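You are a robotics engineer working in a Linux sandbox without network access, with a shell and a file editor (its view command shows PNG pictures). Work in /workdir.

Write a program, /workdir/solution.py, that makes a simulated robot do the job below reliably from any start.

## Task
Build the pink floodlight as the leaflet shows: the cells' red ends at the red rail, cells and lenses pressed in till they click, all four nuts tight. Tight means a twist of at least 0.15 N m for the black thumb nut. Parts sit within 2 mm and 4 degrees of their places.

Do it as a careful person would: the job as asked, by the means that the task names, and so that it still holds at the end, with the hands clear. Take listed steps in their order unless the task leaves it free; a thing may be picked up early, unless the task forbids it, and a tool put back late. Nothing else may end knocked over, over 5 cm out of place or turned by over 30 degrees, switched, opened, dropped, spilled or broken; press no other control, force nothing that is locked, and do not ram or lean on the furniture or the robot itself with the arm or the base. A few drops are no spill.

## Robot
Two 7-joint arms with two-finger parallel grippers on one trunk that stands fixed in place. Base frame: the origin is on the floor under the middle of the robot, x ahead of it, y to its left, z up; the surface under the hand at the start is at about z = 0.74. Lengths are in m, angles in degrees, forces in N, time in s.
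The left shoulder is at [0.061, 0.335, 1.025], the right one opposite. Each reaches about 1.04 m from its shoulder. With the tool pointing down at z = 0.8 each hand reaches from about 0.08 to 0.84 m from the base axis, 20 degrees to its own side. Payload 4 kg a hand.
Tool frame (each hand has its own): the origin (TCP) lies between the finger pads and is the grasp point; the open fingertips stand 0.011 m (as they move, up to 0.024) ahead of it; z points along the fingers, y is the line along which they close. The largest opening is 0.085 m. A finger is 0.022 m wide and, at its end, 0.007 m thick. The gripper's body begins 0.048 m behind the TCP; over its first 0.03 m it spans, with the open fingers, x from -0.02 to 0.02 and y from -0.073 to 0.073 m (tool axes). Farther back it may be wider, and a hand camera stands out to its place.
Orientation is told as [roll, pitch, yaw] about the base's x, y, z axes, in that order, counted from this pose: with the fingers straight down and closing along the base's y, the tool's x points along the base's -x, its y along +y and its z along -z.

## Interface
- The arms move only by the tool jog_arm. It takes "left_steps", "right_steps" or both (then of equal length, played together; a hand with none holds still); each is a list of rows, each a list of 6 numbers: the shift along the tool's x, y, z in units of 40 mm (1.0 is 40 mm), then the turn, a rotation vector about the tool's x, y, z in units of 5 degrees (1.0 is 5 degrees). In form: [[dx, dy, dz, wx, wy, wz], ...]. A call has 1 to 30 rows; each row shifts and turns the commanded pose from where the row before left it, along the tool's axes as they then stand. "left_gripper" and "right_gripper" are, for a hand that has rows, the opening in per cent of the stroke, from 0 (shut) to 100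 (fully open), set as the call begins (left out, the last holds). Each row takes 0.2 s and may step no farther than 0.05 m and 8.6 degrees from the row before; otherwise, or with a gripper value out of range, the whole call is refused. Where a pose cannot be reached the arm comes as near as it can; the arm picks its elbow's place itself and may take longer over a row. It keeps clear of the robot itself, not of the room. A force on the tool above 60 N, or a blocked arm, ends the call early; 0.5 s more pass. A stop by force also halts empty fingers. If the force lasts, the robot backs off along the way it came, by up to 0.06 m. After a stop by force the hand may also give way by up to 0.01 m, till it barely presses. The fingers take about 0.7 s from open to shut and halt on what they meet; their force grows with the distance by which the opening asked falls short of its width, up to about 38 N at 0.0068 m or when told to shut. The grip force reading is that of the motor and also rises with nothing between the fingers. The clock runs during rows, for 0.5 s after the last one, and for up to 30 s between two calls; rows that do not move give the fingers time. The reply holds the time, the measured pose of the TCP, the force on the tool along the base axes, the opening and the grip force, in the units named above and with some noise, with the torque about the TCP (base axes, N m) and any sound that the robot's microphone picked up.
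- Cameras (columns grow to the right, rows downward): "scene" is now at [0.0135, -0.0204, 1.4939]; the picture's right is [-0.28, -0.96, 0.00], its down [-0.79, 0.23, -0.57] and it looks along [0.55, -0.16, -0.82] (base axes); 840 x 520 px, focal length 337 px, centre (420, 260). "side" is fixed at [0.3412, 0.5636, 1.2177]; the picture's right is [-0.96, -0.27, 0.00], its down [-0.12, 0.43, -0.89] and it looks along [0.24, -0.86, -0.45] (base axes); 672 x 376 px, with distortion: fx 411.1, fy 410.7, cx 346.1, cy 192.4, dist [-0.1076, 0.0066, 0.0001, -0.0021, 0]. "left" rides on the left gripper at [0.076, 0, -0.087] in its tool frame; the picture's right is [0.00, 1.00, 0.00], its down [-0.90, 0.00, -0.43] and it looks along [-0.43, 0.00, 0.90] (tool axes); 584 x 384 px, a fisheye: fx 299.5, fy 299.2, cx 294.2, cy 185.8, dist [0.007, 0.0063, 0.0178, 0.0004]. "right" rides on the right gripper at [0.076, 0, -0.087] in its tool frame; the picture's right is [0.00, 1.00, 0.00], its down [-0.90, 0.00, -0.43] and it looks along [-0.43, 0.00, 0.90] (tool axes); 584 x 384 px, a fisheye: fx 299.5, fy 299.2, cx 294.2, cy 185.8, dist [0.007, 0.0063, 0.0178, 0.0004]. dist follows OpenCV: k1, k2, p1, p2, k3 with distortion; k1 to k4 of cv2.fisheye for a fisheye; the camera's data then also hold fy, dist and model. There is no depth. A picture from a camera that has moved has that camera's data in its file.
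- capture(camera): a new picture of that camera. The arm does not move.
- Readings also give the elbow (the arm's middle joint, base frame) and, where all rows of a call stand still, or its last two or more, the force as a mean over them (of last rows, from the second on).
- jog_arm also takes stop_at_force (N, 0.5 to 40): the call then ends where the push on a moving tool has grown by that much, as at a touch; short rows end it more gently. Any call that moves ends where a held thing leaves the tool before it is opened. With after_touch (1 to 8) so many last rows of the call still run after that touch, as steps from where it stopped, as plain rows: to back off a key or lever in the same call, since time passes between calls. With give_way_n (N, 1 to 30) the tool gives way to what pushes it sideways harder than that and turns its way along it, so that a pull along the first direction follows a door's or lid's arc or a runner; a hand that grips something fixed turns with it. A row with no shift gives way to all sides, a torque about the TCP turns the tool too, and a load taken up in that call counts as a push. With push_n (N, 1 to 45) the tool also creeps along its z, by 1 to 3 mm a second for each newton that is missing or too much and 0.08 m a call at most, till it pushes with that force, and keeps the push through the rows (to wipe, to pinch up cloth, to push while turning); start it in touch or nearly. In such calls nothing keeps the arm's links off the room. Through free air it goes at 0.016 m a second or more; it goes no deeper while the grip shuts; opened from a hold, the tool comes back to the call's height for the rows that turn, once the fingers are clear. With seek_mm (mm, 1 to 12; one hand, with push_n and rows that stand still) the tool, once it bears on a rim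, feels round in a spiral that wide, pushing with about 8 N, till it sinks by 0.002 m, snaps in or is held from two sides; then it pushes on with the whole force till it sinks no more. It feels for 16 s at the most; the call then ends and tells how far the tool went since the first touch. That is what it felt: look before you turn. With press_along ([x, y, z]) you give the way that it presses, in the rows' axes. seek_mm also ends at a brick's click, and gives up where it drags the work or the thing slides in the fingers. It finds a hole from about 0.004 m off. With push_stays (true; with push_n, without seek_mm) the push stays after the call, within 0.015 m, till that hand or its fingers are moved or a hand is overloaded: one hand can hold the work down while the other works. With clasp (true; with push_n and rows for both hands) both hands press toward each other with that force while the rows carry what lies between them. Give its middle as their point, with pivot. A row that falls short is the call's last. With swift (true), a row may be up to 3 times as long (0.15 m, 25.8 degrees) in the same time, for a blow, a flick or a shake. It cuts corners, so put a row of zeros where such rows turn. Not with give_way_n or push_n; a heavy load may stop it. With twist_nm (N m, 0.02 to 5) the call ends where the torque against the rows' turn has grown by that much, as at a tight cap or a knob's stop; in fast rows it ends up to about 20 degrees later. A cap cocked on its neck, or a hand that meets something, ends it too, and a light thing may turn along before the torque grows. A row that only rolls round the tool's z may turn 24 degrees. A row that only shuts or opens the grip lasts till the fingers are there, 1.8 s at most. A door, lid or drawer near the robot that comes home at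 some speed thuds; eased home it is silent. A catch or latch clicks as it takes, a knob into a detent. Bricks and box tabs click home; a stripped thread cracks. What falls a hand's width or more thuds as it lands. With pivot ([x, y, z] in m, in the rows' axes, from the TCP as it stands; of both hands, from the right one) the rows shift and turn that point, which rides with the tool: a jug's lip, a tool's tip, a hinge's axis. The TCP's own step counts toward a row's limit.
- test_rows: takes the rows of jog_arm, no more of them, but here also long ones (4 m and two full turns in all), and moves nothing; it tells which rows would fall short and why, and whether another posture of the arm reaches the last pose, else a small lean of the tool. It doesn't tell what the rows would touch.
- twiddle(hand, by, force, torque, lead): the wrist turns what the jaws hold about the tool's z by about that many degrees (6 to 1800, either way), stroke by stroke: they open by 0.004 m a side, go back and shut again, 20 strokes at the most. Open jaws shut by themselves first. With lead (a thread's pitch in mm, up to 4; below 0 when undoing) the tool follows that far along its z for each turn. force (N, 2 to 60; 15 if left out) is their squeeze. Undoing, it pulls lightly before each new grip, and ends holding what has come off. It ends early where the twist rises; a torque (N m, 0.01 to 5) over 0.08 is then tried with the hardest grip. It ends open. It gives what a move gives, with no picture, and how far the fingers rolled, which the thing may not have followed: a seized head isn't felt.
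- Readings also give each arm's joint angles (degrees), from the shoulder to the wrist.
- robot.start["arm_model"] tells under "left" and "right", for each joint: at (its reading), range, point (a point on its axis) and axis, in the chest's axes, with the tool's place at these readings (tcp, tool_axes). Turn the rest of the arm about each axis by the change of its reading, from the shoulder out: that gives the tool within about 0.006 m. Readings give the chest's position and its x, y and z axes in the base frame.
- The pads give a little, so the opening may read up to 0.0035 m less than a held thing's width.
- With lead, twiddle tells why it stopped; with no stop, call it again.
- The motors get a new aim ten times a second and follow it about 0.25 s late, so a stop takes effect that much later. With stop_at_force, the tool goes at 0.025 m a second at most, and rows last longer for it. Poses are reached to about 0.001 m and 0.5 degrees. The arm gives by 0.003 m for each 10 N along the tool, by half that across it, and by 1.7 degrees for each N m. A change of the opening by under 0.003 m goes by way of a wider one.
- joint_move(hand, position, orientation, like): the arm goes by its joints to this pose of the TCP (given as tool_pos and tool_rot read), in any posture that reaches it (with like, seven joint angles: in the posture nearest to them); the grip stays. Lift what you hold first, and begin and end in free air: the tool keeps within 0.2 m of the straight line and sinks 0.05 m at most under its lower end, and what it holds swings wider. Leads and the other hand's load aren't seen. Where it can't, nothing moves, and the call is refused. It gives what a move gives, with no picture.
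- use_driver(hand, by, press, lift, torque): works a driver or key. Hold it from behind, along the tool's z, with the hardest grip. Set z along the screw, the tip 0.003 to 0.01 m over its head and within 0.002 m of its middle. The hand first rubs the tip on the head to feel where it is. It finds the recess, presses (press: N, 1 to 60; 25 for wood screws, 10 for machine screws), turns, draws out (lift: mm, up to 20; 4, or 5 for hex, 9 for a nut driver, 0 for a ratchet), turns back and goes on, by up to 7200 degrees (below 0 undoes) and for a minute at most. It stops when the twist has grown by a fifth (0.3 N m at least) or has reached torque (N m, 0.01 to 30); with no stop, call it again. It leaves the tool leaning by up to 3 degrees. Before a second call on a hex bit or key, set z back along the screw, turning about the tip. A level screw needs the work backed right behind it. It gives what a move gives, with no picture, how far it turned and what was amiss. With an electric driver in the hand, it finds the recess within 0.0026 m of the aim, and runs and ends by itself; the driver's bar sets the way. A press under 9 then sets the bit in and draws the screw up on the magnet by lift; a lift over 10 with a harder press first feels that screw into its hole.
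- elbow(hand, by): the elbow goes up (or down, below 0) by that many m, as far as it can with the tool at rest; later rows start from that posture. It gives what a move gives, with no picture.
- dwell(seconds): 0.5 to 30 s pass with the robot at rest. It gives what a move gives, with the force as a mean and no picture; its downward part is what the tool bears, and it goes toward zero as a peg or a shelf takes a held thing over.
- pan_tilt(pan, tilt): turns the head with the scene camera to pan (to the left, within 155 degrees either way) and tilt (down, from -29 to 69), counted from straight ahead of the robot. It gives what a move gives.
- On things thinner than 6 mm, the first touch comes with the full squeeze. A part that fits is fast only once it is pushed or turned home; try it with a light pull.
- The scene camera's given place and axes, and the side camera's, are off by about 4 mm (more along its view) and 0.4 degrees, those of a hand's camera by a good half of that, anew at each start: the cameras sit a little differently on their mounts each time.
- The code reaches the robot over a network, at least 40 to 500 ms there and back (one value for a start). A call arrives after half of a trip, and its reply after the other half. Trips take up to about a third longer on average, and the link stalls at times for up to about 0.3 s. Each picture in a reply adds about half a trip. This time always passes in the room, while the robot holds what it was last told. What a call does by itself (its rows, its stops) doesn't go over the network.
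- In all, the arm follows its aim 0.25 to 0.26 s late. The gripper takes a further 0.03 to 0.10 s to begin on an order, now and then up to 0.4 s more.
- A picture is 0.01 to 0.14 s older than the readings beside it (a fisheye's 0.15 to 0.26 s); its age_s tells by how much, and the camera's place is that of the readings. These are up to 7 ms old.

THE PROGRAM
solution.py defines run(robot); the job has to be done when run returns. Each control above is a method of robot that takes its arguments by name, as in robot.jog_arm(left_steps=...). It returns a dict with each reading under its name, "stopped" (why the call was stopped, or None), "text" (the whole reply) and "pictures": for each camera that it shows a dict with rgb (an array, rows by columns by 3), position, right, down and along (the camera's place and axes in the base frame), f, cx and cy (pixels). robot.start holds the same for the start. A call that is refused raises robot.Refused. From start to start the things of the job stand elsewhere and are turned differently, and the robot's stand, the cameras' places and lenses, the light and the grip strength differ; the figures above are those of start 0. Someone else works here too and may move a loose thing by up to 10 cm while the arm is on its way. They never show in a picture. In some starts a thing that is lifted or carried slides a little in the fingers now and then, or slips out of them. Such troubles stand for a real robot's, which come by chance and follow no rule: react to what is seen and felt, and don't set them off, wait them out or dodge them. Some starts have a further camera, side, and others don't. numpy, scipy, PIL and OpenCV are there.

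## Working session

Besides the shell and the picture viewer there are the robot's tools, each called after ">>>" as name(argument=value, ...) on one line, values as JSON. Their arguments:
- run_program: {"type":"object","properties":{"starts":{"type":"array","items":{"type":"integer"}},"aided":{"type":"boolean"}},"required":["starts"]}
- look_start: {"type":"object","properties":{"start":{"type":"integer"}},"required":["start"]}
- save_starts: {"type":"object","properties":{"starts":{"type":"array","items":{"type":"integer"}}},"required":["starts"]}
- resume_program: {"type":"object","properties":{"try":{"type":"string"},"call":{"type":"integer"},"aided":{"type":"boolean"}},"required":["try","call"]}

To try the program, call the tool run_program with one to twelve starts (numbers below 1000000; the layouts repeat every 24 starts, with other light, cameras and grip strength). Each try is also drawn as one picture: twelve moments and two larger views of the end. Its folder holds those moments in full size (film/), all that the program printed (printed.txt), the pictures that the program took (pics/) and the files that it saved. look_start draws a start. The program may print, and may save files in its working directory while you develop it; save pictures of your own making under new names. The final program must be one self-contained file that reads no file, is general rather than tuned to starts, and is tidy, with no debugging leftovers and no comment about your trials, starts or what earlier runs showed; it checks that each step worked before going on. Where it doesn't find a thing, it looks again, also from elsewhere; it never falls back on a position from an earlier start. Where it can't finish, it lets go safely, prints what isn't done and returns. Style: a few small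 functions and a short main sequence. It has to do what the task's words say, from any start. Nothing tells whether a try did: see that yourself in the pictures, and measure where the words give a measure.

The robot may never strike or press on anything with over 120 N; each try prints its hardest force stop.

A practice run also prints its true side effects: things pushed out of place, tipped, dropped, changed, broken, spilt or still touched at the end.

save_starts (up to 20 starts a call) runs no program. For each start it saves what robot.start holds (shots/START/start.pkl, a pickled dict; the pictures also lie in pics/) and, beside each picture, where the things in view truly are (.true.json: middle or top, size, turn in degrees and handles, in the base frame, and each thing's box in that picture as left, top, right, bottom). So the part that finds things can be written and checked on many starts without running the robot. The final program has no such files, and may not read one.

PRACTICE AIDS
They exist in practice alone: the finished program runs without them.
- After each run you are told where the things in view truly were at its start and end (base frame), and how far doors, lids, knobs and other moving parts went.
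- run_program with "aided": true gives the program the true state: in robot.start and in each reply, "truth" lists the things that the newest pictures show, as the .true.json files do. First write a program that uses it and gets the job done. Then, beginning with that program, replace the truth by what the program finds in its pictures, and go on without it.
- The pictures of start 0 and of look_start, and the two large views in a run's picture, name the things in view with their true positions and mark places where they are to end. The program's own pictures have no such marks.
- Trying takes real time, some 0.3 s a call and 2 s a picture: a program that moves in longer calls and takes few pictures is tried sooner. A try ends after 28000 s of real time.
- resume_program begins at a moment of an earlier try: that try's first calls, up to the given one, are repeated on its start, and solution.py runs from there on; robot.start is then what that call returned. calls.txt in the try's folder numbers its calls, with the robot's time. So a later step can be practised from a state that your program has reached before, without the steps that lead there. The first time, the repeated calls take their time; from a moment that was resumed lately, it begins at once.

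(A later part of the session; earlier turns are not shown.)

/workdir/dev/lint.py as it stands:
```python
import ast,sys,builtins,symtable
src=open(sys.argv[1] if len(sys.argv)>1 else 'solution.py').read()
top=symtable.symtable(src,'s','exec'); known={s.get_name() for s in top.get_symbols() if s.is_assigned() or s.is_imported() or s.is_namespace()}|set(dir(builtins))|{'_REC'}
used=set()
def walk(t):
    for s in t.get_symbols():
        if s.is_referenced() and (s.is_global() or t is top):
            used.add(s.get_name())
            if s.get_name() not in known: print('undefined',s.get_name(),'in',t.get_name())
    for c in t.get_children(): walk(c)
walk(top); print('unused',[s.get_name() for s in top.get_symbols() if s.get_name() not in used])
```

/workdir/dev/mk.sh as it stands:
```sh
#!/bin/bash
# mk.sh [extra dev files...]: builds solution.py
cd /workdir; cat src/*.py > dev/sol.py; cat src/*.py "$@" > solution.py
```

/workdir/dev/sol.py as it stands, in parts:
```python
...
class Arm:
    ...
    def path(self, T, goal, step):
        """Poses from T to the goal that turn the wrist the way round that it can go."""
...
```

>>> resume_program(try="047_start113", call=87)

```text
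start 113: the program ran to its end; ended at 281 s after 71 calls; force stops 0; side effects: none; picture: runs/049_start113/film.png
truly, at the start (base frame, m): floodlight case middle [0.683, -0.052, 0.775], turned -90.0 degrees; lamp board middle [0.567, -0.318, 0.748], turned -84.0 degrees; pink filter middle [0.717, -0.294, 0.746], turned -86.0 degrees; front frame middle [0.723, 0.173, 0.751], turned -90.0 degrees; lithium cell middle [0.559, 0.296, 0.749], turned -161.0 degrees; lithium cell middle [0.486, 0.219, 0.749], turned 154.0 degrees; lithium cell middle [0.51, 0.117, 0.749], turned -168.0 degrees; lamp lens middle [0.449, 0.07, 0.749], turned -116.0 degrees; lamp lens middle [0.479, 0.032, 0.749], turned -87.0 degrees; lamp lens middle [0.463, -0.026, 0.749], turned 22.0 degrees; lamp lens middle [0.594, 0.063, 0.749], turned 48.0 degrees; lamp lens middle [0.513, -0.005, 0.749], turned -78.0 degrees; lamp lens middle [0.589, -0.139, 0.749], turned -94.0 degrees; black thumb nut middle [0.491, -0.072, 0.748], turned 61.0 degrees; black thumb nut middle [0.461, -0.123, 0.748], turned -170.0 degrees; black thumb nut middle [0.53, -0.114, 0.748], turned -86.0 degrees
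truly, at the end (base frame, m): floodlight case middle [0.683, -0.053, 0.775], turned -90.0 degrees; lamp board middle [0.567, -0.318, 0.748], turned -84.0 degrees; pink filter middle [0.717, -0.294, 0.746], turned -86.0 degrees; front frame middle [0.723, 0.173, 0.751], turned -90.0 degrees; lithium cell middle [0.559, 0.296, 0.749], turned -161.0 degrees; lithium cell middle [0.683, -0.091, 0.757], turned -90.0 degrees; lithium cell middle [0.683, -0.015, 0.757], turned 90.0 degrees; lamp lens middle [0.449, 0.07, 0.749], turned -116.0 degrees; lamp lens middle [0.479, 0.032, 0.749], turned -87.0 degrees; lamp lens middle [0.463, -0.026, 0.749], turned 22.0 degrees; lamp lens middle [0.614, 0.062, 0.749], turned 78.0 degrees; lamp lens middle [0.513, -0.005, 0.749], turned -78.0 degrees; lamp lens middle [0.589, -0.139, 0.749], turned -94.0 degrees; black thumb nut middle [0.491, -0.072, 0.748], turned 61.0 degrees; black thumb nut middle [0.461, -0.123, 0.748], turned -170.0 degrees; black thumb nut middle [0.53, -0.114, 0.748], turned -86.0 degrees
14 a finger met something beside the cell; trying again
69 unclicked 0
real 204 cpu 13
```

>>> resume_program(try="047_start116", call=99)

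```text
start 116: the program ran to its end; ended at 294 s after 73 calls; force stops 0; side effects: none; picture: runs/050_start116/film.png
truly, at the start (base frame, m): floodlight case middle [0.719, -0.087, 0.775], turned -90.0 degrees; lamp board middle [0.603, -0.347, 0.748], turned -76.0 degrees; pink filter middle [0.767, -0.326, 0.746], turned -97.0 degrees; front frame middle [0.759, 0.138, 0.751], turned -90.0 degrees; lithium cell middle [0.624, 0.266, 0.749], turned -43.0 degrees; lithium cell middle [0.513, 0.185, 0.749], turned 66.0 degrees; lithium cell middle [0.613, 0.124, 0.759], turned -91.0 degrees; lamp lens middle [0.507, 0.039, 0.749], turned -35.0 degrees; lamp lens middle [0.565, 0.054, 0.749], turned -89.0 degrees; lamp lens middle [0.499, -0.189, 0.749], turned -111.0 degrees; lamp lens middle [0.64, 0.049, 0.749], turned -65.0 degrees; lamp lens middle [0.565, -0.026, 0.749], turned -109.0 degrees; lamp lens middle [0.616, -0.116, 0.749], turned -102.0 degrees; black thumb nut middle [0.54, -0.105, 0.748], turned -84.0 degrees; black thumb nut middle [0.499, -0.258, 0.748], turned 70.0 degrees; black thumb nut middle [0.563, -0.157, 0.748], turned -78.0 degrees
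truly, at the end (base frame, m): floodlight case middle [0.718, -0.087, 0.775], turned -90.0 degrees; lamp board middle [0.603, -0.347, 0.748], turned -76.0 degrees; pink filter middle [0.767, -0.326, 0.746], turned -97.0 degrees; front frame middle [0.761, 0.137, 0.751], turned -90.0 degrees; lithium cell middle [0.718, -0.049, 0.757], turned -90.0 degrees; lithium cell middle [0.718, -0.125, 0.757], turned -90.0 degrees; lithium cell middle [0.613, 0.124, 0.759], turned -91.0 degrees; lamp lens middle [0.507, 0.039, 0.749], turned -35.0 degrees; lamp lens middle [0.566, 0.053, 0.749], turned -85.0 degrees; lamp lens middle [0.499, -0.189, 0.749], turned -111.0 degrees; lamp lens middle [0.64, 0.049, 0.749], turned -65.0 degrees; lamp lens middle [0.565, -0.026, 0.749], turned -109.0 degrees; lamp lens middle [0.616, -0.116, 0.749], turned -102.0 degrees; black thumb nut middle [0.54, -0.105, 0.748], turned -84.0 degrees; black thumb nut middle [0.499, -0.258, 0.748], turned 70.0 degrees; black thumb nut middle [0.563, -0.157, 0.748], turned -78.0 degrees
12 a finger met something beside the cell; trying again
71 unclicked 0
real 150 cpu 12
```

>>> resume_program(try="047_start118", call=109)

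```text
start 118: the program ran to its end; ended at 352 s after 71 calls; force stops 0; side effects: none; picture: runs/051_start118/film.png
truly, at the start (base frame, m): floodlight case middle [0.683, -0.123, 0.775], turned -90.0 degrees; lamp board middle [0.572, -0.378, 0.748], turned -90.0 degrees; pink filter middle [0.723, -0.352, 0.746], turned -90.0 degrees; front frame middle [0.727, 0.095, 0.751], turned -87.0 degrees; lithium cell middle [0.611, 0.268, 0.749], turned 160.0 degrees; lithium cell middle [0.48, 0.167, 0.749], turned -118.0 degrees; lithium cell middle [0.516, 0.086, 0.754], turned -80.0 degrees; lamp lens middle [0.443, 0.021, 0.749], turned -85.0 degrees; lamp lens middle [0.487, -0.051, 0.749], turned -95.0 degrees; lamp lens middle [0.462, -0.105, 0.749], turned 15.0 degrees; lamp lens middle [0.576, -0.025, 0.749], turned -110.0 degrees; lamp lens middle [0.53, -0.075, 0.749], turned -93.0 degrees; lamp lens middle [0.56, -0.108, 0.749], turned -107.0 degrees; black thumb nut middle [0.481, -0.175, 0.748], turned -84.0 degrees; black thumb nut middle [0.628, -0.275, 0.748], turned -60.0 degrees; black thumb nut middle [0.551, -0.171, 0.748], turned -90.0 degrees
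truly, at the end (base frame, m): floodlight case middle [0.682, -0.125, 0.775], turned -90.0 degrees; lamp board middle [0.572, -0.378, 0.748], turned -90.0 degrees; pink filter middle [0.723, -0.352, 0.746], turned -90.0 degrees; front frame middle [0.727, 0.095, 0.751], turned -87.0 degrees; lithium cell middle [0.682, -0.163, 0.757], turned -90.0 degrees; lithium cell middle [0.682, -0.087, 0.757], turned -90.0 degrees; lithium cell middle [0.682, -0.125, 0.757], turned 89.0 degrees; lamp lens middle [0.443, 0.021, 0.749], turned -85.0 degrees; lamp lens middle [0.487, -0.051, 0.749], turned -95.0 degrees; lamp lens middle [0.462, -0.105, 0.749], turned 15.0 degrees; lamp lens middle [0.576, -0.025, 0.749], turned -110.0 degrees; lamp lens middle [0.53, -0.075, 0.749], turned -93.0 degrees; lamp lens middle [0.56, -0.108, 0.749], turned -107.0 degrees; black thumb nut middle [0.481, -0.175, 0.748], turned -84.0 degrees; black thumb nut middle [0.628, -0.275, 0.748], turned -60.0 degrees; black thumb nut middle [0.551, -0.171, 0.748], turned -90.0 degrees
12 a finger met something beside the cell; trying again
69 unclicked 0
real 203 cpu 14
```

```bash
cd /workdir && dev/mk.sh && python dev/lint.py; awk 'length>110' solution.py; grep -nE "\bopen\(|pickle|debug|truth|aided|import os|TODO|start [0-9]" solution.py; cp -r src src_052; cp solution.py dev/final_052.py; sed -n '/^def plan_move/,/^def take/p' solution.py
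```

```text
unused ['run']
def plan_move(bench, part, T, goals, view=None):
    """Plans the way to a goal or, where no grip serves both ends, to a better place on the mat."""
    hemmed = part is CELL and bench.failures_at(T @ FINGERS_DOWN) > 0
    crowded = view is not None and (hemmed or part.name in TOPPLED)     # small parts may lie close together
    if crowded:
        own = apply(T, outgrown(part, 3) if hemmed else drum(15, 0, 19))
        places, room = clearance_map(view, foot(T), 0.06, 1.5 * MM, [own])

    def hindrance(tool, width):
        cost = max(0, 8 - clearance(apply(tool, hand_points(width + SLACK)), bench.case) / MM) ** 2 / 2
        if crowded:
            tips = apply(tool, slab(8, (width + SLACK) / 2 / MM + 4, 20, 20))
            cells = ((tips - places[0, 0])[:, :2] / (1.5 * MM)).astype(int)
            cost += max(0, 10 - room[tuple(cells.T)].min() / MM) ** 2 / 10
        return cost + 20 * bench.failures_at(tool)

    sources = alike(T, part.period)
    plan = choose_grip(bench.arms, part, sources, goals, hindrance)
    if plan and plan.cost < 7:
        return plan
    free = bench.free_places(extent(part) + 0.012, [apply(T, outgrown(part))])
    for place in (bench.open_places(0.05) if hemmed else []) + free[:12]:
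        stops = [S for S in alike(pose(place), 30) if angle_between(S[:3, 0], bench.case[:3, 0]) < 65]
        first = choose_grip(bench.arms, HEMMED_CELL if hemmed else part, sources, stops, hindrance)
        second = first and choose_grip(bench.arms, part, alike(first.goal, part.period), goals)
        if second and (not plan or second.cost + 3 < plan.cost):
            return first
    return plan


def take(bench, plan, part):
```

>>> run_program(starts=[119,121,122,123,124,125,126,127,128,129,130,131])

```text
start 119: the program ran to its end; ended at 987 s after 584 calls; force stops 0; side effects: none; picture: runs/052_start119/film.png
truly, at the start (base frame, m): floodlight case middle [0.683, -0.123, 0.775], turned -90.0 degrees; lamp board middle [0.517, -0.443, 0.748], turned 15.0 degrees; pink filter middle [0.718, -0.369, 0.746], turned -93.0 degrees; front frame middle [0.733, 0.117, 0.751], turned -95.0 degrees; lithium cell middle [0.634, 0.236, 0.749], turned 28.0 degrees; lithium cell middle [0.545, 0.162, 0.759], turned 98.0 degrees; lithium cell middle [0.551, 0.12, 0.759], turned -82.0 degrees; lamp lens middle [0.501, 0.007, 0.749], turned 110.0 degrees; lamp lens middle [0.491, -0.064, 0.749], turned -84.0 degrees; lamp lens middle [0.515, -0.149, 0.749], turned -82.0 degrees; lamp lens middle [0.57, 0.04, 0.749], turned -68.0 degrees; lamp lens middle [0.555, -0.058, 0.749], turned -91.0 degrees; lamp lens middle [0.608, -0.076, 0.749], turned -113.0 degrees; black thumb nut middle [0.518, -0.289, 0.748], turned -104.0 degrees; black thumb nut middle [0.471, -0.226, 0.748], turned -62.0 degrees; black thumb nut middle [0.617, -0.29, 0.748], turned -118.0 degrees
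truly, at the end (base frame, m): floodlight case middle [0.688, -0.123, 0.775], turned -90.0 degrees; lamp board middle [0.688, -0.123, 0.776], turned 90.0 degrees; pink filter middle [0.689, -0.123, 0.796], turned -90.0 degrees; front frame middle [0.688, -0.122, 0.807], turned -90.0 degrees; lithium cell middle [0.688, -0.085, 0.757], turned -89.0 degrees; lithium cell middle [0.689, -0.161, 0.757], turned -89.0 degrees; lithium cell middle [0.688, -0.123, 0.757], turned -90.0 degrees; lamp lens middle [0.712, -0.083, 0.779], turned 22.0 degrees; lamp lens middle [0.712, -0.163, 0.779], turned -110.0 degrees; lamp lens middle [0.664, -0.083, 0.779], turned -107.0 degrees; lamp lens middle [0.664, -0.123, 0.779], turned -112.0 degrees; lamp lens middle [0.712, -0.123, 0.779], turned -179.0 degrees; lamp lens middle [0.664, -0.163, 0.779], turned -149.0 degrees; black thumb nut middle [0.647, -0.209, 0.809], turned -109.0 degrees; black thumb nut middle [0.646, -0.037, 0.809], turned -61.0 degrees; black thumb nut middle [0.73, -0.037, 0.809], turned -114.0 degrees
The floodlight is built.

start 121: the program ran to its end; ended at 1023 s after 601 calls; force stops 0; side effects: none; picture: runs/052_start121/film.png
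truly, at the start (base frame, m): floodlight case middle [0.683, -0.052, 0.775], turned -90.0 degrees; lamp board middle [0.573, -0.309, 0.748], turned -83.0 degrees; pink filter middle [0.723, -0.277, 0.746], turned -90.0 degrees; front frame middle [0.701, 0.166, 0.751], turned -87.0 degrees; lithium cell middle [0.579, 0.334, 0.749], turned -139.0 degrees; lithium cell middle [0.495, 0.228, 0.749], turned 46.0 degrees; lithium cell middle [0.58, 0.147, 0.759], turned -102.0 degrees; lamp lens middle [0.453, 0.07, 0.749], turned -96.0 degrees; lamp lens middle [0.503, 0.034, 0.749], turned -70.0 degrees; lamp lens middle [0.48, -0.131, 0.749], turned 78.0 degrees; lamp lens middle [0.538, 0.072, 0.749], turned -168.0 degrees; lamp lens middle [0.513, -0.021, 0.749], turned -85.0 degrees; lamp lens middle [0.567, 0.025, 0.749], turned -72.0 degrees; black thumb nut middle [0.504, -0.087, 0.748], turned -86.0 degrees; black thumb nut middle [0.458, -0.063, 0.748], turned 45.0 degrees; black thumb nut middle [0.551, -0.1, 0.748], turned -90.0 degrees
truly, at the end (base frame, m): floodlight case middle [0.685, -0.054, 0.775], turned -89.0 degrees; lamp board middle [0.685, -0.054, 0.776], turned 92.0 degrees; pink filter middle [0.685, -0.054, 0.796], turned -88.0 degrees; front frame middle [0.684, -0.054, 0.807], turned -89.0 degrees; lithium cell middle [0.684, -0.016, 0.757], turned -89.0 degrees; lithium cell middle [0.686, -0.092, 0.757], turned -89.0 degrees; lithium cell middle [0.685, -0.054, 0.757], turned -89.0 degrees; lamp lens middle [0.708, -0.014, 0.779], turned -92.0 degrees; lamp lens middle [0.71, -0.094, 0.779], turned -100.0 degrees; lamp lens middle [0.662, -0.095, 0.779], turned 50.0 degrees; lamp lens middle [0.661, -0.055, 0.779], turned 164.0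 degrees; lamp lens middle [0.709, -0.054, 0.779], turned -122.0 degrees; lamp lens middle [0.66, -0.015, 0.779], turned -113.0 degrees; black thumb nut middle [0.725, 0.033, 0.809], turned -96.0 degrees; black thumb nut middle [0.645, -0.141, 0.809], turned 32.0 degrees; black thumb nut middle [0.729, -0.139, 0.809], turned -111.0 degrees
the nut is no longer where it was; trying again
The floodlight is built.

start 122: the program ran to its end; ended at 1081 s after 618 calls; force stops 0; side effects: none; picture: runs/052_start122/film.png
truly, at the start (base frame, m): floodlight case middle [0.721, -0.022, 0.775], turned -80.0 degrees; lamp board middle [0.571, -0.35, 0.748], turned -24.0 degrees; pink filter middle [0.753, -0.27, 0.746], turned -43.0 degrees; front frame middle [0.747, 0.214, 0.751], turned -83.0 degrees; lithium cell middle [0.523, 0.3, 0.749], turned -20.0 degrees; lithium cell middle [0.619, 0.234, 0.759], turned 90.0 degrees; lithium cell middle [0.619, 0.192, 0.759], turned -90.0 degrees; lamp lens middle [0.553, 0.134, 0.749], turned -37.0 degrees; lamp lens middle [0.531, 0.081, 0.749], turned -89.0 degrees; lamp lens middle [0.483, -0.111, 0.749], turned -153.0 degrees; lamp lens middle [0.535, 0.008, 0.749], turned 111.0 degrees; lamp lens middle [0.58, 0.06, 0.749], turned -39.0 degrees; lamp lens middle [0.635, -0.098, 0.749], turned -97.0 degrees; black thumb nut middle [0.529, -0.064, 0.748], turned -90.0 degrees; black thumb nut middle [0.521, -0.175, 0.748], turned -116.0 degrees; black thumb nut middle [0.587, -0.064, 0.748], turned -90.0 degrees
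truly, at the end (base frame, m): floodlight case middle [0.724, -0.022, 0.775], turned -80.0 degrees; lamp board middle [0.725, -0.021, 0.776], turned -80.0 degrees; pink filter middle [0.725, -0.021, 0.796], turned -80.0 degrees; front frame middle [0.723, -0.022, 0.807], turned -80.0 degrees; lithium cell middle [0.717, 0.015, 0.757], turned -80.0 degrees; lithium cell middle [0.731, -0.059, 0.757], turned -80.0 degrees; lithium cell middle [0.724, -0.022, 0.757], turned -79.0 degrees; lamp lens middle [0.755, -0.056, 0.779], turned -72.0 degrees; lamp lens middle [0.748, -0.017, 0.779], turned -119.0 degrees; lamp lens middle [0.701, -0.026, 0.779], turned -138.0 degrees; lamp lens middle [0.741, 0.022, 0.779], turned 152.0 degrees; lamp lens middle [0.694, 0.014, 0.779], turned 4.0 degrees; lamp lens middle [0.708, -0.065, 0.779], turned -101.0 degrees; black thumb nut middle [0.75, 0.07, 0.809], turned -75.0 degrees; black thumb nut middle [0.668, 0.055, 0.809], turned -149.0 degrees; black thumb nut middle [0.781, -0.099, 0.809], turned -124.0 degrees
the filter is no longer where it was; trying again
the nut has shifted in the fingers; trying again
The floodlight is built.

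start 123: the program ran to its end; ended at 1061 s after 639 calls; force stops 0; side effects: none; picture: runs/052_start123/film.png
truly, at the start (base frame, m): floodlight case middle [0.719, -0.158, 0.775], turned -90.0 degrees; lamp board middle [0.572, -0.446, 0.748], turned 99.0 degrees; pink filter middle [0.769, -0.39, 0.746], turned 142.0 degrees; front frame middle [0.759, 0.067, 0.751], turned -90.0 degrees; lithium cell middle [0.517, 0.168, 0.749], turned 174.0 degrees; lithium cell middle [0.622, 0.149, 0.759], turned 110.0 degrees; lithium cell middle [0.606, 0.054, 0.755], turned 164.0 degrees; lamp lens middle [0.502, -0.203, 0.749], turned 40.0 degrees; lamp lens middle [0.51, -0.05, 0.749], turned 83.0 degrees; lamp lens middle [0.549, 0.006, 0.749], turned -73.0 degrees; lamp lens middle [0.625, -0.022, 0.749], turned -57.0 degrees; lamp lens middle [0.589, -0.062, 0.749], turned -61.0 degrees; lamp lens middle [0.55, -0.147, 0.749], turned -53.0 degrees; black thumb nut middle [0.55, -0.271, 0.748], turned -151.0 degrees; black thumb nut middle [0.515, -0.337, 0.748], turned 97.0 degrees; black thumb nut middle [0.585, -0.217, 0.748], turned -99.0 degrees
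truly, at the end (base frame, m): floodlight case middle [0.723, -0.159, 0.775], turned -90.0 degrees; lamp board middle [0.723, -0.16, 0.776], turned -90.0 degrees; pink filter middle [0.723, -0.16, 0.796], turned -89.0 degrees; front frame middle [0.723, -0.159, 0.807], turned -90.0 degrees; lithium cell middle [0.723, -0.197, 0.757], turned -90.0 degrees; lithium cell middle [0.723, -0.159, 0.757], turned -90.0 degrees; lithium cell middle [0.723, -0.121, 0.757], turned -90.0 degrees; lamp lens middle [0.747, -0.2, 0.779], turned 39.0 degrees; lamp lens middle [0.699, -0.2, 0.779], turned 54.0 degrees; lamp lens middle [0.699, -0.12, 0.779], turned -103.0 degrees; lamp lens middle [0.747, -0.12, 0.779], turned -76.0 degrees; lamp lens middle [0.747, -0.16, 0.779], turned -91.0 degrees; lamp lens middle [0.699, -0.16, 0.779], turned -69.0 degrees; black thumb nut middle [0.765, -0.073, 0.809], turned -154.0 degrees; black thumb nut middle [0.681, -0.074, 0.809], turned 82.0 degrees; black thumb nut middle [0.766, -0.245, 0.809], turned -136.0 degrees
the nut has shifted in the fingers; trying again
The floodlight is built.

start 124: the program ran to its end; ended at 1006 s after 567 calls; force stops 0; side effects: none; picture: runs/052_start124/film.png
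truly, at the start (base frame, m): floodlight case middle [0.754, 0.019, 0.775], turned -90.0 degrees; lamp board middle [0.616, -0.322, 0.748], turned 116.0 degrees; pink filter middle [0.794, -0.206, 0.746], turned -90.0 degrees; front frame middle [0.781, 0.237, 0.751], turned -84.0 degrees; lithium cell middle [0.562, 0.338, 0.749], turned -126.0 degrees; lithium cell middle [0.543, 0.244, 0.749], turned -176.0 degrees; lithium cell middle [0.656, 0.272, 0.759], turned -70.0 degrees; lamp lens middle [0.521, 0.187, 0.749], turned 126.0 degrees; lamp lens middle [0.56, 0.154, 0.749], turned 144.0 degrees; lamp lens middle [0.586, -0.13, 0.749], turned -58.0 degrees; lamp lens middle [0.632, 0.184, 0.749], turned -90.0 degrees; lamp lens middle [0.667, 0.137, 0.749], turned -151.0 degrees; lamp lens middle [0.628, -0.014, 0.749], turned -66.0 degrees; black thumb nut middle [0.554, -0.053, 0.748], turned -33.0 degrees; black thumb nut middle [0.665, -0.107, 0.748], turned 145.0 degrees; black thumb nut middle [0.578, 0.083, 0.748], turned -52.0 degrees
truly, at the end (base frame, m): floodlight case middle [0.762, 0.016, 0.775], turned -91.0 degrees; lamp board middle [0.763, 0.016, 0.776], turned 89.0 degrees; pink filter middle [0.762, 0.016, 0.796], turned -91.0 degrees; front frame middle [0.761, 0.016, 0.807], turned -91.0 degrees; lithium cell middle [0.763, 0.054, 0.757], turned 89.0 degrees; lithium cell middle [0.762, -0.022, 0.757], turned -91.0 degrees; lithium cell middle [0.762, 0.016, 0.757], turned -91.0 degrees; lamp lens middle [0.787, 0.056, 0.779], turned 129.0 degrees; lamp lens middle [0.739, 0.016, 0.779], turned 157.0 degrees; lamp lens middle [0.739, 0.056, 0.779], turned -15.0 degrees; lamp lens middle [0.787, 0.016, 0.779], turned -77.0 degrees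; lamp lens middle [0.786, -0.024, 0.779], turned -179.0 degrees; lamp lens middle [0.738, -0.024, 0.779], turned -93.0 degrees; black thumb nut middle [0.805, 0.102, 0.809], turned -25.0 degrees; black thumb nut middle [0.719, -0.069, 0.809], turned 122.0 degrees; black thumb nut middle [0.803, -0.07, 0.809], turned -95.0 degrees
The floodlight is built.

start 125: the program ran to its end; ended at 1263 s after 645 calls; force stops 0; side effects: none; picture: runs/052_start125/film.png
truly, at the start (base frame, m): floodlight case middle [0.754, -0.123, 0.775], turned -90.0 degrees; lamp board middle [0.649, -0.348, 0.748], turned -90.0 degrees; pink filter middle [0.794, -0.348, 0.746], turned -90.0 degrees; front frame middle [0.794, 0.102, 0.751], turned -90.0 degrees; lithium cell middle [0.568, 0.185, 0.749], turned -1.0 degrees; lithium cell middle [0.648, 0.14, 0.759], turned 84.0 degrees; lithium cell middle [0.565, 0.092, 0.749], turned -29.0 degrees; lamp lens middle [0.53, 0.01, 0.749], turned 65.0 degrees; lamp lens middle [0.521, -0.086, 0.749], turned 10.0 degrees; lamp lens middle [0.57, -0.035, 0.749], turned -97.0 degrees; lamp lens middle [0.666, -0.005, 0.749], turned -68.0 degrees; lamp lens middle [0.622, -0.058, 0.749], turned -90.0 degrees; lamp lens middle [0.648, -0.13, 0.749], turned -62.0 degrees; black thumb nut middle [0.553, -0.17, 0.748], turned -97.0 degrees; black thumb nut middle [0.527, -0.229, 0.748], turned -99.0 degrees; black thumb nut middle [0.622, -0.171, 0.748], turned -90.0 degrees
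truly, at the end (base frame, m): floodlight case middle [0.756, -0.123, 0.775], turned -91.0 degrees; lamp board middle [0.756, -0.123, 0.776], turned -91.0 degrees; pink filter middle [0.756, -0.123, 0.796], turned -91.0 degrees; front frame middle [0.755, -0.122, 0.807], turned -91.0 degrees; lithium cell middle [0.755, -0.161, 0.757], turned -91.0 degrees; lithium cell middle [0.756, -0.123, 0.757], turned -91.0 degrees; lithium cell middle [0.756, -0.085, 0.757], turned 89.0 degrees; lamp lens middle [0.732, -0.123, 0.779], turned 54.0 degrees; lamp lens middle [0.779, -0.164, 0.779], turned 13.0 degrees; lamp lens middle [0.731, -0.163, 0.779], turned -127.0 degrees; lamp lens middle [0.733, -0.083, 0.779], turned -67.0 degrees; lamp lens middle [0.781, -0.084, 0.779], turned -119.0 degrees; lamp lens middle [0.78, -0.124, 0.779], turned -83.0 degrees; black thumb nut middle [0.712, -0.208, 0.809], turned -114.0 degrees; black thumb nut middle [0.715, -0.036, 0.809], turned -103.0 degrees; black thumb nut middle [0.796, -0.21, 0.809], turned -114.0 degrees
the cell is no longer where it was; trying again
The floodlight is built.

start 126: the program ran to its end; ended at 1239 s after 698 calls; force stops 0; side effects: none; picture: runs/052_start126/film.png
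truly, at the start (base frame, m): floodlight case middle [0.719, -0.087, 0.775], turned -90.0 degrees; lamp board middle [0.579, -0.349, 0.748], turned -93.0 degrees; pink filter middle [0.761, -0.322, 0.746], turned -87.0 degrees; front frame middle [0.764, 0.182, 0.751], turned -103.0 degrees; lithium cell middle [0.53, 0.233, 0.749], turned 158.0 degrees; lithium cell middle [0.619, 0.163, 0.759], turned 90.0 degrees; lithium cell middle [0.619, 0.121, 0.759], turned -90.0 degrees; lamp lens middle [0.473, 0.081, 0.749], turned -50.0 degrees; lamp lens middle [0.556, 0.043, 0.749], turned -106.0 degrees; lamp lens middle [0.533, -0.054, 0.749], turned -68.0 degrees; lamp lens middle [0.658, 0.06, 0.749], turned -128.0 degrees; lamp lens middle [0.552, -0.125, 0.749], turned -82.0 degrees; lamp lens middle [0.598, -0.059, 0.749], turned -99.0 degrees; black thumb nut middle [0.516, -0.189, 0.748], turned 19.0 degrees; black thumb nut middle [0.481, -0.141, 0.748], turned -159.0 degrees; black thumb nut middle [0.642, -0.188, 0.748], turned -66.0 degrees
truly, at the end (base frame, m): floodlight case middle [0.725, -0.091, 0.775], turned -89.0 degrees; lamp board middle [0.725, -0.092, 0.776], turned -89.0 degrees; pink filter middle [0.725, -0.092, 0.796], turned 91.0 degrees; front frame middle [0.724, -0.091, 0.807], turned -89.0 degrees; lithium cell middle [0.726, -0.129, 0.757], turned -89.0 degrees; lithium cell middle [0.724, -0.053, 0.757], turned -88.0 degrees; lithium cell middle [0.725, -0.091, 0.757], turned -89.0 degrees; lamp lens middle [0.702, -0.133, 0.779], turned -154.0 degrees; lamp lens middle [0.7, -0.053, 0.779], turned -108.0 degrees; lamp lens middle [0.749, -0.091, 0.779], turned -98.0 degrees; lamp lens middle [0.75, -0.131, 0.779], turned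 174.0 degrees; lamp lens middle [0.748, -0.051, 0.779], turned -97.0 degrees; lamp lens middle [0.701, -0.093, 0.779], turned -128.0 degrees; black thumb nut middle [0.685, -0.178, 0.809], turned 29.0 degrees; black thumb nut middle [0.681, -0.006, 0.809], turned 118.0 degrees; black thumb nut middle [0.765, -0.005, 0.809], turned -59.0 degrees
the lens is no longer where it was; trying again
the nut has shifted in the fingers; trying again
the nut has shifted in the fingers; trying again
The floodlight is built.

start 127: the program ran to its end; ended at 1112 s after 584 calls; force stops 0; side effects: none; picture: runs/052_start127/film.png
truly, at the start (base frame, m): floodlight case middle [0.683, -0.052, 0.775], turned -90.0 degrees; lamp board middle [0.546, -0.37, 0.748], turned 24.0 degrees; pink filter middle [0.723, -0.277, 0.746], turned -90.0 degrees; front frame middle [0.727, 0.168, 0.751], turned -85.0 degrees; lithium cell middle [0.566, 0.283, 0.755], turned -159.0 degrees; lithium cell middle [0.483, 0.233, 0.749], turned 43.0 degrees; lithium cell middle [0.579, 0.16, 0.759], turned -83.0 degrees; lamp lens middle [0.5, 0.081, 0.749], turned -158.0 degrees; lamp lens middle [0.448, 0.054, 0.749], turned -45.0 degrees; lamp lens middle [0.47, 0.014, 0.749], turned 10.0 degrees; lamp lens middle [0.586, 0.043, 0.749], turned 110.0 degrees; lamp lens middle [0.526, -0.009, 0.749], turned -92.0 degrees; lamp lens middle [0.606, -0.089, 0.749], turned -99.0 degrees; black thumb nut middle [0.488, -0.046, 0.748], turned -45.0 degrees; black thumb nut middle [0.471, -0.186, 0.748], turned 134.0 degrees; black thumb nut middle [0.608, -0.195, 0.748], turned -94.0 degrees
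truly, at the end (base frame, m): floodlight case middle [0.689, -0.054, 0.775], turned -90.0 degrees; lamp board middle [0.689, -0.054, 0.776], turned 90.0 degrees; pink filter middle [0.689, -0.054, 0.796], turned -90.0 degrees; front frame middle [0.688, -0.054, 0.807], turned -90.0 degrees; lithium cell middle [0.689, -0.016, 0.757], turned -90.0 degrees; lithium cell middle [0.689, -0.092, 0.757], turned -90.0 degrees; lithium cell middle [0.689, -0.054, 0.757], turned -90.0 degrees; lamp lens middle [0.665, -0.055, 0.779], turned 147.0 degrees; lamp lens middle [0.713, -0.014, 0.779], turned -43.0 degrees; lamp lens middle [0.714, -0.094, 0.779], turned -36.0 degrees; lamp lens middle [0.713, -0.054, 0.779], turned 95.0 degrees; lamp lens middle [0.665, -0.015, 0.779], turned -130.0 degrees; lamp lens middle [0.666, -0.095, 0.779], turned -88.0 degrees; black thumb nut middle [0.731, -0.141, 0.809], turned -90.0 degrees; black thumb nut middle [0.648, 0.032, 0.809], turned 130.0 degrees; black thumb nut middle [0.732, 0.031, 0.809], turned -104.0 degrees
The floodlight is built.

start 128: the program ran to its end; ended at 1124 s after 627 calls; force stops 0; side effects: none; picture: runs/052_start128/film.png
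truly, at the start (base frame, m): floodlight case middle [0.683, -0.123, 0.775], turned -90.0 degrees; lamp board middle [0.569, -0.343, 0.748], turned -111.0 degrees; pink filter middle [0.732, -0.358, 0.746], turned -105.0 degrees; front frame middle [0.722, 0.13, 0.751], turned -92.0 degrees; lithium cell middle [0.511, 0.243, 0.749], turned 133.0 degrees; lithium cell middle [0.593, 0.13, 0.759], turned 89.0 degrees; lithium cell middle [0.505, 0.05, 0.749], turned 34.0 degrees; lamp lens middle [0.488, -0.011, 0.749], turned 39.0 degrees; lamp lens middle [0.446, -0.037, 0.749], turned -180.0 degrees; lamp lens middle [0.452, -0.099, 0.749], turned -92.0 degrees; lamp lens middle [0.508, -0.086, 0.749], turned -85.0 degrees; lamp lens middle [0.551, -0.025, 0.749], turned -125.0 degrees; lamp lens middle [0.583, -0.101, 0.749], turned -64.0 degrees; black thumb nut middle [0.474, -0.174, 0.748], turned -83.0 degrees; black thumb nut middle [0.501, -0.25, 0.748], turned -117.0 degrees; black thumb nut middle [0.537, -0.181, 0.748], turned -105.0 degrees
truly, at the end (base frame, m): floodlight case middle [0.685, -0.125, 0.775], turned -89.0 degrees; lamp board middle [0.685, -0.125, 0.776], turned -89.0 degrees; pink filter middle [0.685, -0.125, 0.796], turned -89.0 degrees; front frame middle [0.685, -0.124, 0.807], turned -89.0 degrees; lithium cell middle [0.686, -0.163, 0.757], turned -90.0 degrees; lithium cell middle [0.685, -0.125, 0.757], turned -89.0 degrees; lithium cell middle [0.685, -0.087, 0.757], turned -89.0 degrees; lamp lens middle [0.71, -0.165, 0.779], turned -19.0 degrees; lamp lens middle [0.709, -0.125, 0.779], turned -177.0 degrees; lamp lens middle [0.66, -0.086, 0.779], turned -84.0 degrees; lamp lens middle [0.661, -0.126, 0.779],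 turned -113.0 degrees; lamp lens middle [0.662, -0.166, 0.779], turned -152.0 degrees; lamp lens middle [0.708, -0.085, 0.779], turned -90.0 degrees; black thumb nut middle [0.642, -0.039, 0.809], turned -77.0 degrees; black thumb nut middle [0.645, -0.211, 0.809], turned -125.0 degrees; black thumb nut middle [0.729, -0.21, 0.809], turned -121.0 degrees
the nut has shifted in the fingers; trying again
The floodlight is built.

start 129: the program ran to its end; ended at 1004 s after 597 calls; force stops 0; side effects: none; picture: runs/052_start129/film.png
truly, at the start (base frame, m): floodlight case middle [0.683, -0.048, 0.775], turned -95.0 degrees; lamp board middle [0.567, -0.369, 0.748], turned 157.0 degrees; pink filter middle [0.723, -0.277, 0.746], turned -90.0 degrees; front frame middle [0.743, 0.216, 0.751], turned -93.0 degrees; lithium cell middle [0.472, 0.289, 0.749], turned -15.0 degrees; lithium cell middle [0.476, 0.101, 0.749], turned -91.0 degrees; lithium cell middle [0.589, 0.175, 0.759], turned -95.0 degrees; lamp lens middle [0.444, 0.044, 0.749], turned 173.0 degrees; lamp lens middle [0.502, 0.033, 0.749], turned -94.0 degrees; lamp lens middle [0.483, -0.05, 0.749], turned -156.0 degrees; lamp lens middle [0.628, 0.1, 0.749], turned -67.0 degrees; lamp lens middle [0.55, 0.055, 0.749], turned -92.0 degrees; lamp lens middle [0.568, -0.042, 0.749], turned -56.0 degrees; black thumb nut middle [0.472, -0.117, 0.748], turned -60.0 degrees; black thumb nut middle [0.494, -0.22, 0.748], turned -60.0 degrees; black thumb nut middle [0.554, -0.117, 0.748], turned -89.0 degrees
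truly, at the end (base frame, m): floodlight case middle [0.684, -0.049, 0.775], turned -95.0 degrees; lamp board middle [0.684, -0.049, 0.776], turned -95.0 degrees; pink filter middle [0.683, -0.049, 0.796], turned -95.0 degrees; front frame middle [0.684, -0.049, 0.807], turned -94.0 degrees; lithium cell middle [0.687, -0.011, 0.757], turned -95.0 degrees; lithium cell middle [0.68, -0.087, 0.757], turned -95.0 degrees; lithium cell middle [0.684, -0.049, 0.757], turned -95.0 degrees; lamp lens middle [0.708, -0.051, 0.779], turned 170.0 degrees; lamp lens middle [0.705, -0.091, 0.779], turned -139.0 degrees; lamp lens middle [0.711, -0.012, 0.779], turned 159.0 degrees; lamp lens middle [0.657, -0.087, 0.779], turned -145.0 degrees; lamp lens middle [0.664, -0.007, 0.779], turned -129.0 degrees; lamp lens middle [0.66, -0.047, 0.779], turned -93.0 degrees; black thumb nut middle [0.733, 0.033, 0.809], turned -43.0 degrees; black thumb nut middle [0.649, 0.04, 0.809], turned -67.0 degrees; black thumb nut middle [0.718, -0.139, 0.809], turned -116.0 degrees
the board is no longer where it was; trying again
The floodlight is built.

start 130: the program ran to its end; ended at 1039 s after 610 calls; force stops 0; side effects: none; picture: runs/052_start130/film.png
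truly, at the start (base frame, m): floodlight case middle [0.719, -0.158, 0.775], turned -90.0 degrees; lamp board middle [0.588, -0.477, 0.748], turned -101.0 degrees; pink filter middle [0.759, -0.383, 0.746], turned -90.0 degrees; front frame middle [0.749, 0.079, 0.751], turned -72.0 degrees; lithium cell middle [0.622, 0.242, 0.749], turned -30.0 degrees; lithium cell middle [0.512, 0.052, 0.749], turned 77.0 degrees; lithium cell middle [0.625, 0.054, 0.759], turned -84.0 degrees; lamp lens middle [0.561, -0.061, 0.749], turned -135.0 degrees; lamp lens middle [0.519, -0.091, 0.749], turned -75.0 degrees; lamp lens middle [0.498, -0.161, 0.749], turned -85.0 degrees; lamp lens middle [0.58, -0.011, 0.749], turned 154.0 degrees; lamp lens middle [0.618, -0.063, 0.749], turned -160.0 degrees; lamp lens middle [0.595, -0.11, 0.749], turned -83.0 degrees; black thumb nut middle [0.517, -0.209, 0.748], turned 105.0 degrees; black thumb nut middle [0.549, -0.335, 0.748], turned -6.0 degrees; black thumb nut middle [0.6, -0.243, 0.748], turned -114.0 degrees
truly, at the end (base frame, m): floodlight case middle [0.722, -0.159, 0.775], turned -89.0 degrees; lamp board middle [0.722, -0.159, 0.776], turned 91.0 degrees; pink filter middle [0.722, -0.159, 0.796], turned 91.0 degrees; front frame middle [0.722, -0.158, 0.807], turned -89.0 degrees; lithium cell middle [0.722, -0.159, 0.757], turned -89.0 degrees; lithium cell middle [0.723, -0.197, 0.757], turned -89.0 degrees; lithium cell middle [0.722, -0.121, 0.757], turned -89.0 degrees; lamp lens middle [0.747, -0.199, 0.779], turned 159.0 degrees; lamp lens middle [0.746, -0.159, 0.779], turned -102.0 degrees; lamp lens middle [0.699, -0.2, 0.779], turned -94.0 degrees; lamp lens middle [0.698, -0.16, 0.779], turned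 128.0 degrees; lamp lens middle [0.697, -0.12, 0.779], turned -172.0 degrees; lamp lens middle [0.745, -0.119, 0.779], turned -98.0 degrees; black thumb nut middle [0.682, -0.246, 0.809], turned 73.0 degrees; black thumb nut middle [0.679, -0.074, 0.809], turned -18.0 degrees; black thumb nut middle [0.766, -0.244, 0.809], turned -152.0 degrees
the nut has shifted in the fingers; trying again
The floodlight is built.

start 131: the program ran to its end; ended at 1115 s after 562 calls; force stops 0; side effects: none; picture: runs/052_start131/film.png
truly, at the start (base frame, m): floodlight case middle [0.683, 0.019, 0.775], turned -90.0 degrees; lamp board middle [0.547, -0.298, 0.748], turned 42.0 degrees; pink filter middle [0.723, -0.206, 0.746], turned -90.0 degrees; front frame middle [0.723, 0.244, 0.751], turned -90.0 degrees; lithium cell middle [0.614, 0.375, 0.749], turned 26.0 degrees; lithium cell middle [0.483, 0.304, 0.749], turned 117.0 degrees; lithium cell middle [0.499, 0.216, 0.749], turned -162.0 degrees; lamp lens middle [0.492, 0.143, 0.749], turned -117.0 degrees; lamp lens middle [0.467, 0.075, 0.749], turned 88.0 degrees; lamp lens middle [0.46, -0.01, 0.749], turned -96.0 degrees; lamp lens middle [0.603, 0.15, 0.749], turned -73.0 degrees; lamp lens middle [0.549, 0.126, 0.749], turned 50.0 degrees; lamp lens middle [0.595, -0.059, 0.749], turned -72.0 degrees; black thumb nut middle [0.519, -0.154, 0.748], turned -41.0 degrees; black thumb nut middle [0.454, -0.073, 0.748], turned 176.0 degrees; black thumb nut middle [0.517, -0.043, 0.748], turned -101.0 degrees
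truly, at the end (base frame, m): floodlight case middle [0.685, 0.02, 0.775], turned -89.0 degrees; lamp board middle [0.685, 0.02, 0.776], turned 92.0 degrees; pink filter middle [0.685, 0.02, 0.796], turned -88.0 degrees; front frame middle [0.684, 0.02, 0.807], turned -89.0 degrees; lithium cell middle [0.685, 0.02, 0.757], turned 91.0 degrees; lithium cell middle [0.686, -0.018, 0.757], turned -89.0 degrees; lithium cell middle [0.685, 0.058, 0.757], turned -89.0 degrees; lamp lens middle [0.711, -0.019, 0.779], turned -164.0 degrees; lamp lens middle [0.66, 0.059, 0.779], turned 120.0 degrees; lamp lens middle [0.661, 0.019, 0.779], turned -78.0 degrees; lamp lens middle [0.709, 0.021, 0.779], turned 34.0 degrees; lamp lens middle [0.663, -0.021, 0.779], turned 7.0 degrees; lamp lens middle [0.708, 0.061, 0.779], turned -74.0 degrees; black thumb nut middle [0.725, 0.107, 0.809], turned -55.0 degrees; black thumb nut middle [0.641, 0.105, 0.809], turned 130.0 degrees; black thumb nut middle [0.729, -0.065, 0.809], turned -143.0 degrees
The floodlight is built.
```

```bash
cd /workdir; cmp solution.py dev/final_052.py && echo same; ls runs | grep '^052' ; ls runs/052_start119* | head; ls runs/052_start119*/pics | tail -8; wc -l solution.py
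```

```text
same
052_start119
052_start121
052_start122
052_start123
052_start124
052_start125
052_start126
052_start127
052_start128
052_start129
052_start130
052_start131
calls.txt
film
film.png
pics
printed.txt
solution.py
565_left.json
565_left.png
618_left.json
618_left.png
623_right.json
623_right.png
632_right.json
632_right.png
1419 solution.py
```

```bash
cd /workdir; ls runs/052_start119/film; ls runs/052_start119/pics | grep png | tr '\n' ' '; echo; cat runs/052_start119/printed.txt | head -60; python3 - <<'E'
import glob,os
from PIL import Image, ImageDraw
ds=sorted(glob.glob('runs/052_start*'))
W,H=584,384
sheet=Image.new('RGB',(W*3,H*4))
for i,d in enumerate(ds):
    ps=sorted(p for p in glob.glob(d+'/pics/*.png') if ('left' in p or 'right' in p))
    ps.sort(key=lambda p:int(os.path.basename(p).split('_')[0]))
    im=Image.open(ps[-1]).convert('RGB')
    ImageDraw.Draw(im).text((5,5),d[5:]+' '+os.path.basename(ps[-1]),fill=(255,255,0))
    sheet.paste(im,((i%3)*W,(i//3)*H))
sheet.save('dev/sheet_052_end.png')
E
```

```text
00_0s.png
01_48s.png
02_106s.png
03_158s.png
04_230s.png
05_314s.png
06_438s.png
07_512s.png
08_585s.png
09_663s.png
10_826s.png
11_987s.png
000_left.png 000_right.png 000_scene.png 000_side.png 007_scene.png 010_left.png 012_left.png 015_left.png 017_left.png 020_left.png 022_left.png 027_right.png 030_right.png 032_right.png 035_right.png 037_right.png 040_right.png 044_scene.png 046_right.png 049_right.png 052_scene.png 055_right.png 057_right.png 059_right.png 067_right.png 069_right.png 079_right.png 083_scene.png 086_left.png 088_left.png 090_left.png 096_left.png 099_left.png 108_left.png 112_scene.png 114_right.png 116_right.png 119_right.png 125_right.png 127_right.png 136_right.png 139_scene.png 141_right.png 143_right.png 145_right.png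 151_right.png 153_right.png 161_right.png 165_scene.png 167_right.png 169_right.png 171_right.png 173_right.png 179_right.png 181_right.png 189_right.png 192_scene.png 194_right.png 196_right.png 198_right.png 200_right.png 206_right.png 208_right.png 216_right.png 219_scene.png 221_right.png 223_right.png 225_right.png 230_right.png 233_right.png 240_right.png 243_scene.png 245_right.png 247_right.png 249_right.png 254_right.png 256_right.png 264_right.png 267_scene.png 269_right.png 271_right.png 273_right.png 278_right.png 280_right.png 288_right.png 291_scene.png 293_right.png 295_right.png 297_right.png 310_scene.png 312_right.png 314_right.png 316_right.png 318_right.png 323_right.png 325_right.png 333_right.png 336_scene.png 338_right.png 340_right.png 342_right.png 347_right.png 349_right.png 357_right.png 360_scene.png 362_left.png 364_left.png 366_left.png 371_left.png 373_left.png 381_left.png 383_left.png 386_scene.png 388_right.png 390_right.png 392_right.png 397_right.png 399_right.png 410_right.png 413_scene.png 415_right.png 417_right.png 419_right.png 424_right.png 426_right.png 437_right.png 440_scene.png 442_right.png 444_right.png 446_right.png 451_right.png 453_right.png 463_right.png 467_scene.png 469_right.png 471_right.png 473_right.png 478_right.png 480_right.png 490_right.png 494_scene.png 496_right.png 505_right.png 509_left.png 563_left.png 565_left.png 618_left.png 623_right.png 632_right.png 
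The floodlight is built.
```

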